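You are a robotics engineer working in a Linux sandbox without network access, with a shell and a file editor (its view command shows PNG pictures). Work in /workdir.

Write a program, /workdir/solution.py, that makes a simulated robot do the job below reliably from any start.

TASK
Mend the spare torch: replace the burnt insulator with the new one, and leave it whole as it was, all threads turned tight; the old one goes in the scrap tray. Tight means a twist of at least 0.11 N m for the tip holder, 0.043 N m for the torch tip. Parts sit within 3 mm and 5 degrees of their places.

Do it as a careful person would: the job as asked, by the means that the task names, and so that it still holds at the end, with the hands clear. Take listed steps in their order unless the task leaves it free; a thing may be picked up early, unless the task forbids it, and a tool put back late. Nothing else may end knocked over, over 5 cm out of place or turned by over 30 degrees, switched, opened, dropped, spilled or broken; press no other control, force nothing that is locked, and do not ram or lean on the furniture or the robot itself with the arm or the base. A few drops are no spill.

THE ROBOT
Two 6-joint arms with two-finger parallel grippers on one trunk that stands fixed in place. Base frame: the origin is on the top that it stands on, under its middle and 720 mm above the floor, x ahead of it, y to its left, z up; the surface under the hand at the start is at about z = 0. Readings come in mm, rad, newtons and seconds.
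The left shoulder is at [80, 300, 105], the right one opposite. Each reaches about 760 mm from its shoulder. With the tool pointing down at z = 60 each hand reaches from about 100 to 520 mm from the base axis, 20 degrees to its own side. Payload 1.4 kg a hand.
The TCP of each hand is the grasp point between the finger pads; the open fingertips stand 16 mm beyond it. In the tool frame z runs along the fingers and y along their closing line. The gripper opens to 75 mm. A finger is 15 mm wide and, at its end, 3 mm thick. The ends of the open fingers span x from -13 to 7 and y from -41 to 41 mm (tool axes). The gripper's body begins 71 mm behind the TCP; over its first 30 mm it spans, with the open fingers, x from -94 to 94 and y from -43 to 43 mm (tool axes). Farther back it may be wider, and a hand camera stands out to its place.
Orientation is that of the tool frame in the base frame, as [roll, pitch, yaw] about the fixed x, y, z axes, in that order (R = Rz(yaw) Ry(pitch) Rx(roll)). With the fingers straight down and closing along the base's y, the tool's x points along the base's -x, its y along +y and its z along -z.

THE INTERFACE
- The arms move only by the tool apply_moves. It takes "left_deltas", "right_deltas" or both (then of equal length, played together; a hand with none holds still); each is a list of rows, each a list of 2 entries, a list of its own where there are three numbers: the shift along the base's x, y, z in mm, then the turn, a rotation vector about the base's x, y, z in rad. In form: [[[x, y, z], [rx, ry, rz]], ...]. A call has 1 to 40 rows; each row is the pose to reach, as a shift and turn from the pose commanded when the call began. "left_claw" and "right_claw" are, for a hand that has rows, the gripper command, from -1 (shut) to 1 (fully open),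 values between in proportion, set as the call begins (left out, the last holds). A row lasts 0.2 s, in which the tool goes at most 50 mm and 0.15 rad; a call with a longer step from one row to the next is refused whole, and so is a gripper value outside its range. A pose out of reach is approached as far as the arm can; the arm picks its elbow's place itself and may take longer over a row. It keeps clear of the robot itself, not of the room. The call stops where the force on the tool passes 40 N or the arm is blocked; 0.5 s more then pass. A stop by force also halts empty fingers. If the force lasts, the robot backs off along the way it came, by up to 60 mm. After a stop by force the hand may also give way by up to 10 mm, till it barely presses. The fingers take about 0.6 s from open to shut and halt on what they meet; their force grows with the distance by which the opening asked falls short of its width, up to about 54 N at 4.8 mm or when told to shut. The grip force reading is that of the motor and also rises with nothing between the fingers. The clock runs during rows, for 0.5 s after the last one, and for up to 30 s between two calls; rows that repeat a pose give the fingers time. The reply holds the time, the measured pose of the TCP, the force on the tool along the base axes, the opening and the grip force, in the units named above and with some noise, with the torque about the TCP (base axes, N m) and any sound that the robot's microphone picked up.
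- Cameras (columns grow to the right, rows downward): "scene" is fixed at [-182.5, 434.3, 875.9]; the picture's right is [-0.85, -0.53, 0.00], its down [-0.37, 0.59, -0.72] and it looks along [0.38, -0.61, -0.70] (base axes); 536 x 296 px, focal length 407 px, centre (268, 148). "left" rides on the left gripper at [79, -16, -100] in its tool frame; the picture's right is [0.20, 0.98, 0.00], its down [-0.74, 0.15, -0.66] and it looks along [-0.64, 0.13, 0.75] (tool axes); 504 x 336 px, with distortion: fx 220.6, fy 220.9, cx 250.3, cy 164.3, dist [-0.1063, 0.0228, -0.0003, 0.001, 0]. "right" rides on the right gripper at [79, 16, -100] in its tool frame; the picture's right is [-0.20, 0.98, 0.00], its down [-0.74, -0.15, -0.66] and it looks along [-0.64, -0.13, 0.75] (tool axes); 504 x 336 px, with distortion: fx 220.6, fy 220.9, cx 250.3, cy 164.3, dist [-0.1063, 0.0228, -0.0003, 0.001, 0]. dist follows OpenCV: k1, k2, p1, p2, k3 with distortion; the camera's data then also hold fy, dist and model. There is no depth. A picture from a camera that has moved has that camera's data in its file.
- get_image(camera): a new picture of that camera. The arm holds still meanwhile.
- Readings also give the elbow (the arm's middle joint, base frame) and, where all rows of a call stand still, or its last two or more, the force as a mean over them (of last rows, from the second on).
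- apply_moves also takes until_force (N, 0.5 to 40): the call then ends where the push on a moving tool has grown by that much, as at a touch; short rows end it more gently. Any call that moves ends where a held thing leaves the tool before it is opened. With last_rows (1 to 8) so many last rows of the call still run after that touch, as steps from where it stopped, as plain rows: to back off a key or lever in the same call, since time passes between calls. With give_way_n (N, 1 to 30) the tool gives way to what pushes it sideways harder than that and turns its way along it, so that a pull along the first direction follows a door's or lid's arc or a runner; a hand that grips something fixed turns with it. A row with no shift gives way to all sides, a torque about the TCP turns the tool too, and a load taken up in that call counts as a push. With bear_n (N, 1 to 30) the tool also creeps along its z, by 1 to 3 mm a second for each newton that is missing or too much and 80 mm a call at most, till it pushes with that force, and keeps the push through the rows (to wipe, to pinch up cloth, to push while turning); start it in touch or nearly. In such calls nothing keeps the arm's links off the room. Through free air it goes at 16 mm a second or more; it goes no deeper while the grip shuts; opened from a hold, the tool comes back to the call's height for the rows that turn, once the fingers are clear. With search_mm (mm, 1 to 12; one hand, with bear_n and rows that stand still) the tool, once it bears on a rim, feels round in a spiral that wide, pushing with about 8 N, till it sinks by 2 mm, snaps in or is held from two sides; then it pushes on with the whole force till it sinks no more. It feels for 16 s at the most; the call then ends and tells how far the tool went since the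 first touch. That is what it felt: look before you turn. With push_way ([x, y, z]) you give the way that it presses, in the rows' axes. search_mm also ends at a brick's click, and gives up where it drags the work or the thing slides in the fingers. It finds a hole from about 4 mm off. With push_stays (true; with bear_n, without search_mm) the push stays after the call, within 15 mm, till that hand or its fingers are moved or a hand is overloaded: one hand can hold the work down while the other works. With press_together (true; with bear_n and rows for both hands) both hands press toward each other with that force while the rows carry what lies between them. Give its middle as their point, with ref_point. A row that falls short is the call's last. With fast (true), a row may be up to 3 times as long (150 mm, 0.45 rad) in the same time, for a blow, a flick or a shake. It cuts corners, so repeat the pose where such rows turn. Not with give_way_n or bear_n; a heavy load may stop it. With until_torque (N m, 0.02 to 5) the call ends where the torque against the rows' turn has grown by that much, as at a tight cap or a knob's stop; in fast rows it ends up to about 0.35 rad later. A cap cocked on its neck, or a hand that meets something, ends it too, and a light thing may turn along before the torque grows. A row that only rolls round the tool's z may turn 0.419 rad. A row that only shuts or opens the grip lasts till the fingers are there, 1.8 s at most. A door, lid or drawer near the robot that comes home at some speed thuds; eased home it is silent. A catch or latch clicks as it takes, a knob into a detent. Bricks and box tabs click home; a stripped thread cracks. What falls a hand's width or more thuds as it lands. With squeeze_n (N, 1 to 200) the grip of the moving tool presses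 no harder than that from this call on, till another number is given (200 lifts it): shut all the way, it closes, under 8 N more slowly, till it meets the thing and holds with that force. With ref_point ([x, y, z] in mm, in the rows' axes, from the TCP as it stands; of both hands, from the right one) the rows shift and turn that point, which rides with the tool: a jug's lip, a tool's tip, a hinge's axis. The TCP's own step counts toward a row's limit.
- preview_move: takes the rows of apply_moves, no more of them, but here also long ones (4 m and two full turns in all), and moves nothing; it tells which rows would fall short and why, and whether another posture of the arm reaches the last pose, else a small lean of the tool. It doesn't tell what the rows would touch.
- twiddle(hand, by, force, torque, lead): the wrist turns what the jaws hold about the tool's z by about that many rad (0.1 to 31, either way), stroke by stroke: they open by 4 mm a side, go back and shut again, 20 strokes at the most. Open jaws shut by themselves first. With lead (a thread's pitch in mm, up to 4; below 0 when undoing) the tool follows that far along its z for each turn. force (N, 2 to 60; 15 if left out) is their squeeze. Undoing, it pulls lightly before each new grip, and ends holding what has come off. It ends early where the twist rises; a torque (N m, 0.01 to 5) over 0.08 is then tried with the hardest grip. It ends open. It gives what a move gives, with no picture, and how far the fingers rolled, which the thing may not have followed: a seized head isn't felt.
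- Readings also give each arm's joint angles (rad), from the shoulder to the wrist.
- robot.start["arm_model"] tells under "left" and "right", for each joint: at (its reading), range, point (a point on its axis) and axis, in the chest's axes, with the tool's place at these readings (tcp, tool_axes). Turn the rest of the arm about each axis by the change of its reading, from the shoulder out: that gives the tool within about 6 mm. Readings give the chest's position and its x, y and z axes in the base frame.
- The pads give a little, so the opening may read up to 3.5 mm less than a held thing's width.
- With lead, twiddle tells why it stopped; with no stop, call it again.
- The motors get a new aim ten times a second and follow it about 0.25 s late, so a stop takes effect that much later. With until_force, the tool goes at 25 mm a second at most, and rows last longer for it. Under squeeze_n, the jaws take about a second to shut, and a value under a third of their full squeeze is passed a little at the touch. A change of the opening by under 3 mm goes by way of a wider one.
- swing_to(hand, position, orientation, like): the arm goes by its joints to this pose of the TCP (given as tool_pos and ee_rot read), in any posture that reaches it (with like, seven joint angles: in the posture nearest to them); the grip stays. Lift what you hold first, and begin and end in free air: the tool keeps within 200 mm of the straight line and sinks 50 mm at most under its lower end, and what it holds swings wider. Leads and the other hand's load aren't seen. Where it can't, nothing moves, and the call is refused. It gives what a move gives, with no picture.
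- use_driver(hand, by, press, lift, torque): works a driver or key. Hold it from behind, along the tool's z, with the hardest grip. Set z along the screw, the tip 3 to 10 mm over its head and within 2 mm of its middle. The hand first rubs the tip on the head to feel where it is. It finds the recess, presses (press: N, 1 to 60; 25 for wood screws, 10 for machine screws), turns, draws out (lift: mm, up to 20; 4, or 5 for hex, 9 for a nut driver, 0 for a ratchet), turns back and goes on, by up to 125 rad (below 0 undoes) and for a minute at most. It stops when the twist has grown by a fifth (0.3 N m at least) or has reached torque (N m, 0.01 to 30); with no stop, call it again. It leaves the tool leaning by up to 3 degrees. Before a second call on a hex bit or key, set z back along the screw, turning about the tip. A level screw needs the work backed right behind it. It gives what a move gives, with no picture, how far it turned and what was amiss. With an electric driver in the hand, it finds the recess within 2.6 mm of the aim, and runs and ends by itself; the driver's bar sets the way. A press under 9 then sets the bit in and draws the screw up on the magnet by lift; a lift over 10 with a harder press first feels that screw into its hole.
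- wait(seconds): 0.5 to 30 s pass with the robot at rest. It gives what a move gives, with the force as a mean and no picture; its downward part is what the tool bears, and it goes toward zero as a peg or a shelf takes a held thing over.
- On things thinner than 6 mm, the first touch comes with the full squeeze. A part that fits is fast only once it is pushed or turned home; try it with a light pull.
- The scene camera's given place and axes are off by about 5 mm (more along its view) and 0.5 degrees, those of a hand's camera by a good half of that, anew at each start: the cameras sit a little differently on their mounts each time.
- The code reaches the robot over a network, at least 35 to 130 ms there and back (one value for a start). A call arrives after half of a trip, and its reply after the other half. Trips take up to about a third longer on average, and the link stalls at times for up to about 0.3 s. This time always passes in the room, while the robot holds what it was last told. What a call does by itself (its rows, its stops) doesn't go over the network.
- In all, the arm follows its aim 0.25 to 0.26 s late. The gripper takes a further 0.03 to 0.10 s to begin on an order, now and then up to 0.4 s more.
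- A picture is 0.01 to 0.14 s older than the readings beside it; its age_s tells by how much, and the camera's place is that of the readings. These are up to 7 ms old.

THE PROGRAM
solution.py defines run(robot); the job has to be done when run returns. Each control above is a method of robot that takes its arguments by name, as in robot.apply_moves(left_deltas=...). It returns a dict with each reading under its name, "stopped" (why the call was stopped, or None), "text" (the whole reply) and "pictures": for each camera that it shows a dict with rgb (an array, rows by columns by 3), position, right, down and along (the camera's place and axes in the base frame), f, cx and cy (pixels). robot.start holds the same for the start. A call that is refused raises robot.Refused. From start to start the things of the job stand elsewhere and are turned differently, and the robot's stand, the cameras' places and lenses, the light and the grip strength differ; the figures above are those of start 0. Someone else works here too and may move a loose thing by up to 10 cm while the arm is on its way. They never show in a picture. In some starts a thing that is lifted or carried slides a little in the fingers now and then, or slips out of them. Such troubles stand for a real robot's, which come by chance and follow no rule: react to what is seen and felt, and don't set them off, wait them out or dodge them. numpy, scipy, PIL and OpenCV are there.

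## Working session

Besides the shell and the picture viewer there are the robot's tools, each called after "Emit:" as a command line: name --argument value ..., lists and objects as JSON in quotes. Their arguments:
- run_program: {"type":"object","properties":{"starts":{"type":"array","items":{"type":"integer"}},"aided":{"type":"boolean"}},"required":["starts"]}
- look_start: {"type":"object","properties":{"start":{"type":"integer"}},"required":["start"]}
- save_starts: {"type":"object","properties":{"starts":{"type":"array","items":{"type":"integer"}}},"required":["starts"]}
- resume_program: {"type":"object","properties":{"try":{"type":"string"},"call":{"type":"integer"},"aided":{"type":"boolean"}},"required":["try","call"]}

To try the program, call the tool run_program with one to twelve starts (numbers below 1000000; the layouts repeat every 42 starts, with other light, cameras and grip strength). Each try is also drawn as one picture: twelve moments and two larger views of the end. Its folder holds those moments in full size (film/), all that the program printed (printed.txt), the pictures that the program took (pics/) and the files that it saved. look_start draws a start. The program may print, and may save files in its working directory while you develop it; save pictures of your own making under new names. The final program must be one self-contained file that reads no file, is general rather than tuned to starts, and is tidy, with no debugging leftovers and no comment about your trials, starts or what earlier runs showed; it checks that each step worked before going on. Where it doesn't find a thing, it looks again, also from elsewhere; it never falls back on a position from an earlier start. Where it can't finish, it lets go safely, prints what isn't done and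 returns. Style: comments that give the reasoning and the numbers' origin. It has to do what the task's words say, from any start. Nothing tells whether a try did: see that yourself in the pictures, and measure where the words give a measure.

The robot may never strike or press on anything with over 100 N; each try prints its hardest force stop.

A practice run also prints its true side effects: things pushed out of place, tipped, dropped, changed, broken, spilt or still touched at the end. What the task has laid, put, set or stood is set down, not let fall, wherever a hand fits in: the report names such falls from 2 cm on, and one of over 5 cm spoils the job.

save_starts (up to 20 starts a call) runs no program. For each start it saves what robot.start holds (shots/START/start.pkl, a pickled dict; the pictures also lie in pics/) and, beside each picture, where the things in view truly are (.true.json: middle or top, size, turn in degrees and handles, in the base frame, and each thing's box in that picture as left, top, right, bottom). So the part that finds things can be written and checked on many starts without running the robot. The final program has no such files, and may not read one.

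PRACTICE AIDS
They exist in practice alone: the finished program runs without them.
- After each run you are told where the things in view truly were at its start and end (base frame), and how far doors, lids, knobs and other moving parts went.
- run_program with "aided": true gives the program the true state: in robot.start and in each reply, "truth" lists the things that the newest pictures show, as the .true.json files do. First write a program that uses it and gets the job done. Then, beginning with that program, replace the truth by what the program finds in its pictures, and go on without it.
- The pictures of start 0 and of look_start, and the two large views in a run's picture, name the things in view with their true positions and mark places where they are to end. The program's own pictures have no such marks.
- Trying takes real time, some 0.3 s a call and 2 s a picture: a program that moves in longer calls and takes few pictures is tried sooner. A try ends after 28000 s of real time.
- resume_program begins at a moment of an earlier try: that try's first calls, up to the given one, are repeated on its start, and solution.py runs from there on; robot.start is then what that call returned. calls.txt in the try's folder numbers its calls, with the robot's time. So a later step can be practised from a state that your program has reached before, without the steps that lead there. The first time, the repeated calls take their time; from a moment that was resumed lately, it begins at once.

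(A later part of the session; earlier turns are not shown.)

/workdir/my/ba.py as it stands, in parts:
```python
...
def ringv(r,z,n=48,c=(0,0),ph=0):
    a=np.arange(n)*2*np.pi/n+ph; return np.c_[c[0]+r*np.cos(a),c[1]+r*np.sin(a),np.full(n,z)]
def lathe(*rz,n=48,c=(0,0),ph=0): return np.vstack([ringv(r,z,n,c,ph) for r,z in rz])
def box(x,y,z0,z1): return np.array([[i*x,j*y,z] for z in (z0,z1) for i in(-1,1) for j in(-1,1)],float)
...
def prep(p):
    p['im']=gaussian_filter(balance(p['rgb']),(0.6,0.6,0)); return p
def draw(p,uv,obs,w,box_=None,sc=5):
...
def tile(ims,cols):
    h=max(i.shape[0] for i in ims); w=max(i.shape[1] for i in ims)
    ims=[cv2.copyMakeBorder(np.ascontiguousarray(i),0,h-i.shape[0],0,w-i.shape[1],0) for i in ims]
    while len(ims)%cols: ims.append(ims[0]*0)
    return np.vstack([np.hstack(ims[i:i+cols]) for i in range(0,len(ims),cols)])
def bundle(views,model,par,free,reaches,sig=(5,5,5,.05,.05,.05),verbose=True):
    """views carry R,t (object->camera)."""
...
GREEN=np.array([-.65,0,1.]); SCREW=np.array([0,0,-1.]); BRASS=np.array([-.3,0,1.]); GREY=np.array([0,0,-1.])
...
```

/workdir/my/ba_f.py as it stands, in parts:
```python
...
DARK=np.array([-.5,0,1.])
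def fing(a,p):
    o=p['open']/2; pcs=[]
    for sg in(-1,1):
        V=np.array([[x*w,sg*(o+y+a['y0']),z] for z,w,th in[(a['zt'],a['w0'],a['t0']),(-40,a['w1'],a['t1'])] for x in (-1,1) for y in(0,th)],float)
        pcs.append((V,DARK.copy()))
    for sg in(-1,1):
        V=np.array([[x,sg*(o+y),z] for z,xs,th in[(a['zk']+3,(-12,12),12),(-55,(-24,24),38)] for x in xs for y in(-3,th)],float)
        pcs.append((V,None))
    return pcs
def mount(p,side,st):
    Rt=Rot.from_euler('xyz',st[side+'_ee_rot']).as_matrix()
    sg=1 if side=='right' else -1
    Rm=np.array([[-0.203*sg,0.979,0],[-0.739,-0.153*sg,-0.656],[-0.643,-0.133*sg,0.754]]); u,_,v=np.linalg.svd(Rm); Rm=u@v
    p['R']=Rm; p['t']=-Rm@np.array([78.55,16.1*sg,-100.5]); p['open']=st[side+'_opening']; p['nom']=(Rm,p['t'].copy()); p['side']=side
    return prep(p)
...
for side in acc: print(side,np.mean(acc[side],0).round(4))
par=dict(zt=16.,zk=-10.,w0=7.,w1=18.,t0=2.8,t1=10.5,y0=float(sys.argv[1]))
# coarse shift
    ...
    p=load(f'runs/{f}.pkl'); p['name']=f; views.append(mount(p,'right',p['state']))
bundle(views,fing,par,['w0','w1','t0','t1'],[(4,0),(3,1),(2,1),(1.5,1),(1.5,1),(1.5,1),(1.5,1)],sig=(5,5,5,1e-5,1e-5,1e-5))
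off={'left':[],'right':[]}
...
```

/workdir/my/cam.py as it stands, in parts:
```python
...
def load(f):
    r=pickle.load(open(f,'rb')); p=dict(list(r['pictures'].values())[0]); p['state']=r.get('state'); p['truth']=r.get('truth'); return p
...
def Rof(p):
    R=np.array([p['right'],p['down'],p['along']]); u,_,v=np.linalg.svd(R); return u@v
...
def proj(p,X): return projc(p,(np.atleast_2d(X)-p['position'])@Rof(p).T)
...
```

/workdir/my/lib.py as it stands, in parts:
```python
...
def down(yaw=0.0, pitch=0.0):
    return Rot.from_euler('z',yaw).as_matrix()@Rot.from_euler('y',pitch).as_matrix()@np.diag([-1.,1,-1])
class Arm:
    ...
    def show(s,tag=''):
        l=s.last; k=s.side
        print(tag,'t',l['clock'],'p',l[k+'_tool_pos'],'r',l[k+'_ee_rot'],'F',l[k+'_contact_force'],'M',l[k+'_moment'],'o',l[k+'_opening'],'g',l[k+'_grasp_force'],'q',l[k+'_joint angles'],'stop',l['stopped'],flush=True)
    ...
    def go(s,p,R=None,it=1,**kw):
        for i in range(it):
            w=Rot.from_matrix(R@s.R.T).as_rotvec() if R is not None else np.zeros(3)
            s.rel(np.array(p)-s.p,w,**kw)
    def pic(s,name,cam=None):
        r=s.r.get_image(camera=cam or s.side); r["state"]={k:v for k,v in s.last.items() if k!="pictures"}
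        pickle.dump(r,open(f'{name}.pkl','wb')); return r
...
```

View /workdir/my/m.png

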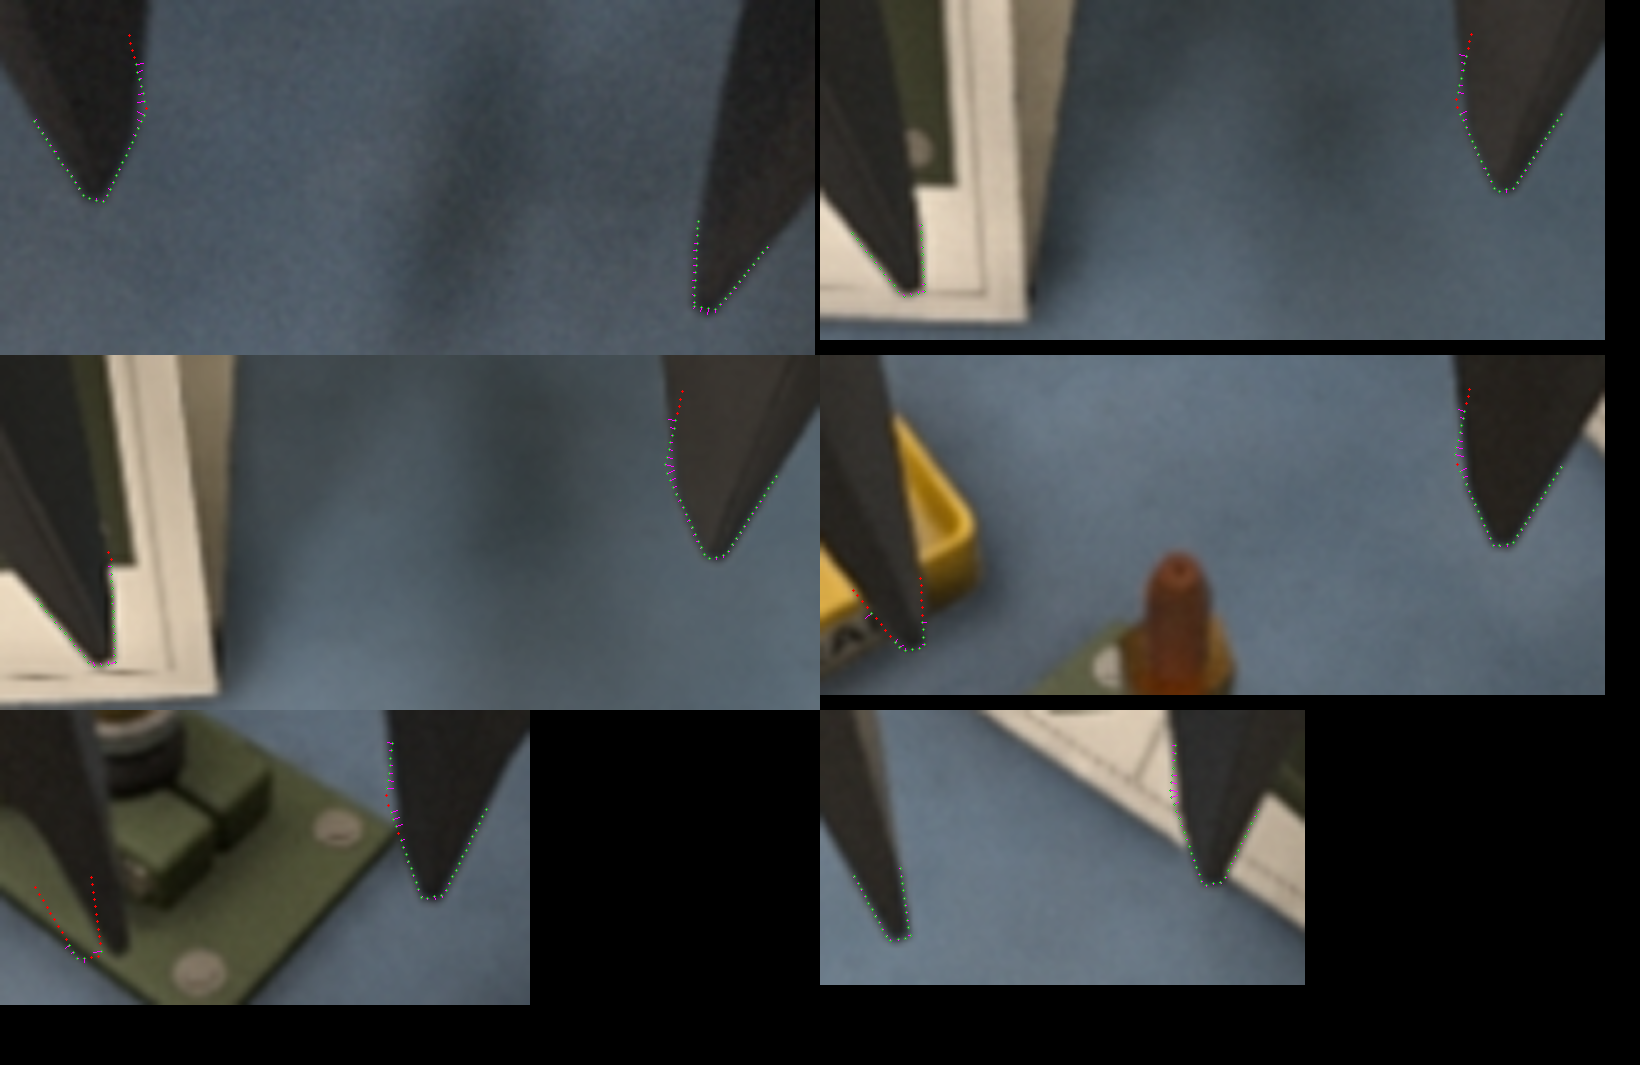

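```bash
cd /workdir; cat my/lib.py > solution.py; cat >> solution.py <<'E'
def run(robot):
    a=Arm(robot,'right'); b=Arm(robot,'left')
    a.go([260,-150,165],down(0.3)); a.go([260,30,130],down(0.0),it=2); a.show()
    b.last=a.last
    b.go([300,300,160],down(-0.8)); b.go([255,230,215],down(-np.pi/2,-0.6),it=2); b.show()
    b.pic('side'); 
    a.last=b.last
    a.go([260,30,130],down(np.pi/2),it=2); a.show(); b.last=a.last
    b.pic('front')
    a.pic('sc','scene')
    b.go([300,300,170],down(-0.8)); a.last=b.last
    for tgt in [(15,91),(21,114),(62,88),(82,114),(90,67),(103,26),(107,-17),(56,-106),(97,-101),(103,-60),(125,-48),(80,-40)]:
        az=np.arctan2(tgt[1]+300,tgt[0]-60)
        for dy in (0,-1.2,1.2):
            R=down(az+dy); w=Rot.from_matrix(R@a.R.T).as_rotvec()
            r=robot.preview_move(right_deltas=[[list(np.r_[tgt,130]-a.p),list(w)],[list(np.r_[tgt,19]-a.p),list(w)]])
            print(tgt,dy,r['text'][:260].replace('\n',' | '))
    print(r.keys())
E
```

```text
(no output)
```

Emit:
run_program --starts '[2]'

```text
start 2: the program ran to its end; ended at 19 s after 48 calls; force stops 0; side effects: none; picture: runs/011_start2/film.png
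truly, at the start (base frame, mm): new insulator middle [229.0, 47.0, 6.0], turned -36.0 degrees; torch nozzle middle [215.0, -105.0, 94.0], turned -90.0 degrees; scrap tray top [128.0, 2.0, 4.0], turned -94.0 degrees; leaflet middle [560.0, -157.0, 133.0], turned -96.0 degrees; scrap tray middle [128.0, 2.0, 14.0], turned -94.0 degrees
truly, at the end (base frame, mm): new insulator middle [229.0, 47.0, 6.0], turned -36.0 degrees; torch nozzle middle [215.0, -105.0, 94.0], turned -90.0 degrees; scrap tray top [128.0, 2.0, 4.0], turned -94.0 degrees; scrap tray middle [128.0, 2.0, 14.0], turned -94.0 degrees; leaflet middle [560.0, -157.0, 133.0], turned -96.0 degrees
e base axes)
(103, 26) 0 every row is in reach
(103, 26) -1.2 right hand would fall short: row 2 (row 2: the arm would meet the robot's body; short by 17.0 mm and 0.0 rad; no clear posture reaches the last pose from here; it does with the tool turned by [-0.262, -0.07, 0.0] rad about the base axes)
(103, 26) 1.2 right hand would fall short: row 2 (row 2: the arm would meet the robot's body; short by 97.0 mm and 0.0 rad; no clear posture reaches the last pose from here; it does with the tool turned by [-0.157, 0.506, 0.0] rad about the base axes)
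(107, -17) 0 every row is in reach
(107, -17) -1.2 every row is in reach
(107, -17) 1.2 right hand would fall short: row 2 (row 2: the arm would meet the robot's body; short by 74.0 mm and 0.0 rad; no clear posture reaches the last pose from here; it does with the tool turned by [-0.14, 0.506, 0.0] rad about the base axes)
(56, -106) 0 right hand would fall short: row 2 (row 2: the arm would meet the robot's body; short by 92.0 mm and 0.0 rad; no clear posture reaches the last pose from here; it does with the tool turned by [0.384, -0.349, 0.0] rad about the base axes)
(56, -106) -1.2 every row is in reach
(56, -106) 1.2 right hand would fall short: row 2 (row 2: the arm would meet the robot's body; short by 82.0 mm and 0.0 rad; no clear posture reaches the last pose from here; it does with the tool turned by [0.244, -0.087, 0.0] rad about the base axes)
(97, -101) 0 every row is in reach
(97, -101) -1.2 every row is in reach
(97, -101) 1.2 every row is in reach
(103, -60) 0 every row is in reach
(103, -60) -1.2 every row is in reach
(103, -60) 1.2 right hand would fall short: row 2 (row 2: the arm would meet the robot's body; short by 26.0 mm and 0.0 rad; no clear posture reaches the last pose from here; it does with the tool turned by [-0.07, 0.262, 0.0] rad about the base axes)
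(125, -48) 0 every row is in reach
(125, -48) -1.2 every row is in reach
(125, -48) 1.2 every row is in reach
(80, -40) 0 right hand would fall short: row 2 (row 2: the arm would meet the robot's body; short by 60.0 mm and 0.0 rad; no clear posture reaches the last pose from here)
(80, -40) -1.2 every row is in reach
(80, -40) 1.2 right hand would fall short: row 2 (row 2: the arm would meet the robot's body; short by 103.0 mm and 0.0 rad; no clear posture reaches the last pose from here; it does with the tool turned by [-0.175, 0.489, 0.0] rad about the base axes)
dict_keys(['stopped', 'text', 'right hand would fall short', 'pictures'])
```

```bash
cd /workdir; cut -c1-240 runs/011_start2/printed.txt | awk 'NR<4 || NR%3==1 || NR<14'; python3 - <<'E'
import sys; sys.path.insert(0,'/workdir/my')
from cam import *
ims=[]
for n in ['side','front']:
    p=load(f'runs/011_start2/{n}.pkl'); st=p['state']; R=Rot.from_euler('xyz',st['right_ee_rot']).as_matrix(); t=np.array(st['right_tool_pos'])
    im=cv2.resize(p['rgb'][:,:,::-1],None,fx=3,fy=3,interpolation=cv2.INTER_CUBIC)
    for a in range(-100,101,20):
        for z in range(-160,21,20):
            u=proj(p,t+R@([a,0,z] if n=='side' else [0,a,z]))[0]; cv2.circle(im,tuple(((u+.5)*3).astype(int).tolist()),3 if a and z else 5,(0,255,255),-1)
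    ims.append(im[::-1,::-1][:, 300:1250])
cv2.imwrite('my/m.png',np.hstack(ims))
E
```

```text
 t 4.7 p [257.8, 30.0, 131.4] r [-3.141, -0.002, 3.127] F [-0.3, -2.6, -1.8] M [0.0, 0.01, 0.03] o 75.0 g 0.1 q [0.935, 0.559, 0.0, 1.082, 1.501, 1.569, 0.951] stop None
 t 9.5 p [271.4, 252.3, 195.8] r [-3.12, 0.4, 1.801] F [0.8, -1.0, 1.8] M [0.04, 0.01, 0.05] o 75.0 g 0.2 q [0.112, -0.223, 0.0, 1.724, 1.52, 1.189, -1.21] stop None
 t 14.0 p [262.2, 32.3, 129.5] r [-3.126, 0.007, -1.562] F [1.1, 0.9, 1.0] M [-0.01, 0.01, 0.0] o 75.0 g 0.0 q [1.082, 0.637, 0.0, 0.965, 1.527, 1.58, -0.497] stop None
(15, 91) 0 right hand would fall short: row 1, 2 (row 1: joint 4 at its end (1 is at the shoulder); short by 43.0 mm and 0.017 rad; no clear posture reaches the last pose from here; it does with the tool turned by [0.314, 0.419, 0.0] rad ab
(15, 91) -1.2 right hand would fall short: row 2 (row 2: the arm would meet the robot's body; short by 9.0 mm and 0.0 rad; no clear posture reaches the last pose from here; it does with the tool turned by [0.07, 0.244, 0.0] rad about the ba
(15, 91) 1.2 right hand would fall short: row 2 (row 2: the arm would meet the robot's body; short by 51.0 mm and 0.0 rad; no clear posture reaches the last pose from here)
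(21, 114) 0 right hand would fall short: row 1, 2 (row 1: joint 4 at its end (1 is at the shoulder); short by 107.0 mm and 0.035 rad; no clear posture reaches the last pose from here)
(21, 114) -1.2 right hand would fall short: row 2 (row 2: the arm would meet the robot's body; short by 5.0 mm and 0.0 rad; no clear posture reaches the last pose from here; it does with the tool turned by [0.227, 0.122, 0.0] rad about the 
(21, 114) 1.2 right hand would fall short: row 1 (row 1: joint 4 at its end (1 is at the shoulder); short by 19.0 mm and 0.087 rad; another posture of the arm reaches the last pose)
(62, 88) 0 right hand would fall short: row 1 (row 1: joint 4 at its end (1 is at the shoulder); short by 21.0 mm and 0.017 rad; another posture of the arm reaches the last pose)
(62, 88) -1.2 every row is in reach
(62, 88) 1.2 right hand would fall short: row 2 (row 2: the arm would meet the robot's body; short by 14.0 mm and 0.0 rad; no clear posture reaches the last pose from here; it does with the tool turned by [-0.244, -0.105, 0.0] rad about the
(82, 114) 0 right hand would fall short: row 1 (row 1: joint 4 at its end (1 is at the shoulder); short by 124.0 mm and 0.052 rad; another posture of the arm reaches the last pose)
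(90, 67) 0 every row is in reach
(103, 26) 0 every row is in reach
(107, -17) 0 every row is in reach
(56, -106) 0 right hand would fall short: row 2 (row 2: the arm would meet the robot's body; short by 92.0 mm and 0.0 rad; no clear posture reaches the last pose from here; it does with the tool turned by [0.384, -0.349, 0.0] rad about the 
(97, -101) 0 every row is in reach
(103, -60) 0 every row is in reach
(125, -48) 0 every row is in reach
(80, -40) 0 right hand would fall short: row 2 (row 2: the arm would meet the robot's body; short by 60.0 mm and 0.0 rad; no clear posture reaches the last pose from here)
dict_keys(['stopped', 'text', 'right hand would fall short', 'pictures'])
```

View /workdir/my/m.png

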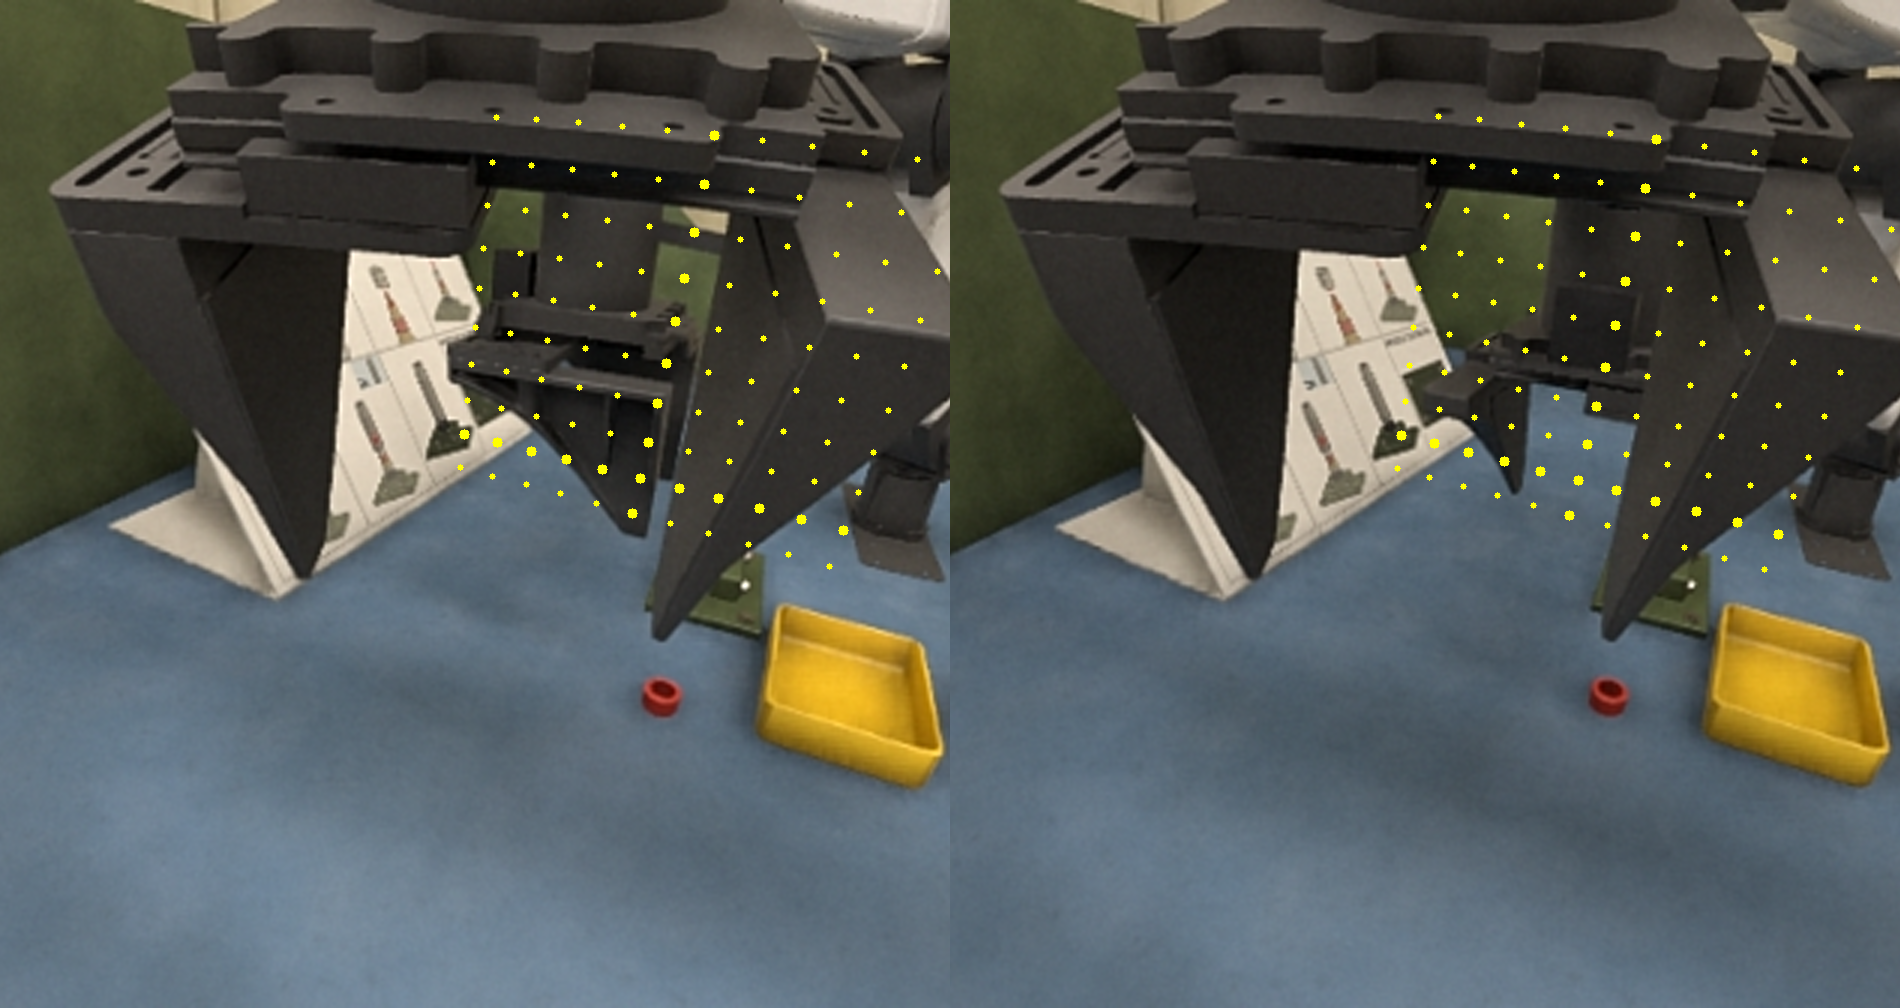

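```bash
cd /workdir; python3 - <<'E'
s=open('my/ba_f.py').read()
a=s.index('def fing'); b=s.index('def mount')
s=s[:a]+'''def fing(a,p):
    o=p['open']/2; pcs=[]
    for sg in(-1,1):
        V=np.array([[x,sg*(o+y+a['y0']),z] for z,xs,th in[(a['zt'],(a['xa'],a['xb']),a['t0']),(-20,(a['xa2'],a['xb2']),a['t1'])] for x in xs for y in(0,th)],float)
        pcs.append((V,DARK.copy()))
    for sg in(-1,1):
        V=np.array([[x,sg*(o+y),z] for z,xs,th in[(-7,(-40,12),12),(-55,(-90,12),45)] for x in xs for y in(-3,th)],float)
        pcs.append((V,None))
    return pcs
'''+s[b:]
s=s.replace("zk=-10.,w0=7.,w1=18.,t0=2.8,t1=10.5","xa=-4.,xb=6.,xa2=-35.,xb2=7.,t0=2.7,t1=7.5").replace("['w0','w1','t0','t1']","['xa','xa2','xb2','t0','t1']")
open('my/ba_f.py','w').write(s)
E
python3 my/ba_f.py 0.25 | tail -13; cp my/m.png my/m2.png
cat > my/ba_p.py <<'E'
import sys; sys.path.insert(0,'/workdir/my')
from ba import *
def fingers(p):
    o=p['state']['right_opening']/2; Rt=Rot.from_euler('xyz',p['state']['right_ee_rot']).as_matrix(); out=[]
    for sg in(-1,1):
      for lev in ([(18,(-6,8),4),(-10,(-30,9),8)],[(-8,(-30,9),8),(-50,(-88,12),47)]):
        V=np.array([[x,sg*(o+y),z] for z,xs,th in lev for x in xs for y in(-1,th)],float)-[2.6,1.1,-3.2]
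        W=V@Rt.T+p['state']['right_tool_pos']; C=(W-p['position'])@Rof(p).T
        out.append(((C-p['t'])@p['R'],None))
    return out
NOZ=np.array([-1.,0,1.]); WHITE=np.array([-1.1,0,1.]); COPPER=BRASS; BURNT=np.array([0,0,1.]); HOLE=np.array([1.,0,1.])*.5
def model(a,p):
    pc=[(box(a['W'],a['L'],a['T0'],a['T']),GREEN)]
    pc+=[(ringv(a['rs'],a['hs'],c=(i*28,j*48)),SCREW.copy()) for i in(-1,1) for j in(-1,1)]
    pc+=[(box(25,32,6,26),None),(lathe((16.5,20),(16.5,36),(14.5,49)),None)]
    st=p['stage']
    if st=='nozzle':
        pc+=[(lathe((a['rn'],53),(a['rn'],a['zn']),(a['rn2'],138)),NOZ),(lathe((14,45),(14.5,53)),None),(ringv(a['rn3'],138),HOLE)]
    else:
        pc+=[(lathe((a['r3'],a['z30']),(a['r3'],61.5),(a['r3']-.5,62)),BRASS)]
        if st=='bare': pc+=[(lathe((a['r2'],62),(a['r2'],a['z2']-.7),(a['r2']-.7,a['z2'])),BRASS)]
        else: pc+=[(lathe((a['rb'],62),(a['rb'],74)),BURNT),(lathe((a['rd'],74),(a['rd'],92)),WHITE)]
        if st=='holder':
            B2=BRASS.copy()
            pc+=[(lathe((a['rh'],92),(a['rh'],114),n=6),B2),(lathe((a['rt'],114),(a['rt'],a['zt']),(a['rt2'],138)),B2)]
        else: pc+=[(lathe((a['r1'],a['z2']),(a['r1'],a['z1']-.5),(a['r1']-.5,a['z1'])),BRASS)]
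    return pc+fingers(p)
import glob
fs=[(f,'bare') for f in sorted(glob.glob('runs/010_start1/v0*.pkl'))+[f'runs/009_start1/{n}.pkl' for n in 'qrs']]
fs+=[(f'runs/006_start1/{n}.pkl','nozzle') for n in 'ghijk']+[(f'runs/007_start1/{n}.pkl','nozzle') for n in 'ab']
fs+=[(f'runs/007_start1/{n}.pkl','holder') for n in 'jklm']+[('runs/008_start1/a.pkl','holder')]+[(f'runs/009_start1/{n}.pkl','rings') for n in 'fg']
views=[]
for f,st in fs:
    p=prep(load(f)); p['R']=Rof(p)@Rot.from_rotvec(np.radians([1.3,1.2,1.3])).as_matrix(); p['t']=Rof(p)@(np.array([214.3,-50.3,-.5])-p['position']); p['stage']=st; views.append(p)
par=dict(W=40.15,L=60.1,T0=2.4,T=5.9,rs=6.1,hs=8.5,r3=10.75,z30=49.,r2=6.75,z2=90.3,r1=3.85,z1=99.1,rn=14.,zn=115.,rn2=10.5,rn3=7.5,rb=10.5,rd=10.5,rh=9.8,rt=5.,zt=132.,rt2=3.)
bundle(views,model,par,list(par),[(6,0),(4,0),(3,0),(2.5,1),(2,1),(1.5,1),(1.5,1),(1.5,1)])
for p in views:
    Rw=Rof(p).T@p['R']; off,w,I=p['res']
    print(p['stage'],(Rof(p).T@(p['t']+p['R']@[0,0,100])+p['position']).round(2),np.degrees(Rot.from_matrix(Rw).as_rotvec()).round(2),np.sqrt((off**2*w).sum()/w.sum()).round(2))
cv2.imwrite('my/m.png',tile([draw(p,*p['dbg'],sc=4) for p in [views[i] for i in (14,16,19,21,22,26)]],3))
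E
python3 my/ba_p.py | tail -16;python3 my/ba_p.py | sed -n 5p
```

```text
1.5 {'xa': -4.84, 'xa2': -37.38, 'xb2': 7.48, 't0': 2.73, 't1': 8.12}
1.5 {'xa': -4.85, 'xa2': -37.38, 'xb2': 7.48, 't0': 2.73, 't1': 8.12}
1right [ 2.25  1.28 -4.17] 0.19 1.0
g1 [ 2.24  1.27 -3.91] 0.34 0.57
g0.5 [ 2.35  1.24 -4.12] 0.21 0.84
g0 [ 2.48  1.25 -4.33] 0.15 1.0
009_start1/f [ 2.05  1.16 -3.76] 0.13 0.95
009_start1/q [ 2.25  1.31 -3.97] 0.18 1.0
009_start1/k [ 2.26  1.23 -3.95] 0.19 0.76
009_start1/e [ 2.01  1.19 -3.71] 0.17 0.93
007_start1/j [ 2.03  1.15 -3.69] 0.23 0.78
left 42 [0.31 0.42 0.23] [2.37 1.88 2.8 ] [5.  4.1 6.3]
right 32 [0.39 0.4  0.8 ] [2.37 1.76 3.26] [5.3 4.6 7.7]
bare [217.24 -52.33  98.24] [1.44 1.1  1.39] 0.24
bare [217.4  -52.39  97.91] [1.32 0.94 1.47] 0.24
nozzle [216.78 -49.33  99.07] [0.99 0.63 1.6 ] 0.17
nozzle [216.05 -52.69  97.88] [1.03 1.36 1.49] 0.17
nozzle [214.8  -51.37  97.9 ] [1.29 1.3  1.47] 0.2
nozzle [214.44 -50.48  98.32] [1.53 1.26 1.48] 0.23
nozzle [212.45 -50.17  98.55] [1.28 1.42 1.78] 0.23
nozzle [215.01 -51.47  97.96] [1.11 1.23 1.72] 0.15
nozzle [216.54 -51.74  97.99] [1.28 1.18 1.47] 0.16
holder [215.09 -51.03  98.  ] [1.22 1.22 1.67] 0.26
holder [215.92 -51.2   97.67] [1.29 1.16 1.74] 0.27
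holder [216.19 -51.86  98.07] [1.34 1.05 1.73] 0.29
holder [216.8  -51.95  97.97] [1.39 1.09 1.57] 0.29
holder [215.15 -52.04  98.68] [1.36 1.21 1.73] 0.27
rings [215.11 -51.33  97.6 ] [1.43 1.29 1.81] 0.28
rings [216.86 -52.91  97.82] [1.34 1.18 1.34] 0.26
1.5 {'W': 40.16, 'L': 60.17, 'T0': 2.44, 'T': 6.19, 'rs': 6.15, 'hs': 8.93, 'r3': 10.8, 'z30': 49.54, 'r2': 6.77, 'z2': 90.88, 'r1': 3.84, 'z1': 99.76, 'rn': 14.45, 'zn': 117.2, 'rn2': 10.27, 'rn3': 7.78, 'rb': 10.57, 'rd': 10.34, 'rh': 9.66, 'rt': 4.83, 'zt': 131.89, 'rt2': 2.87}
```

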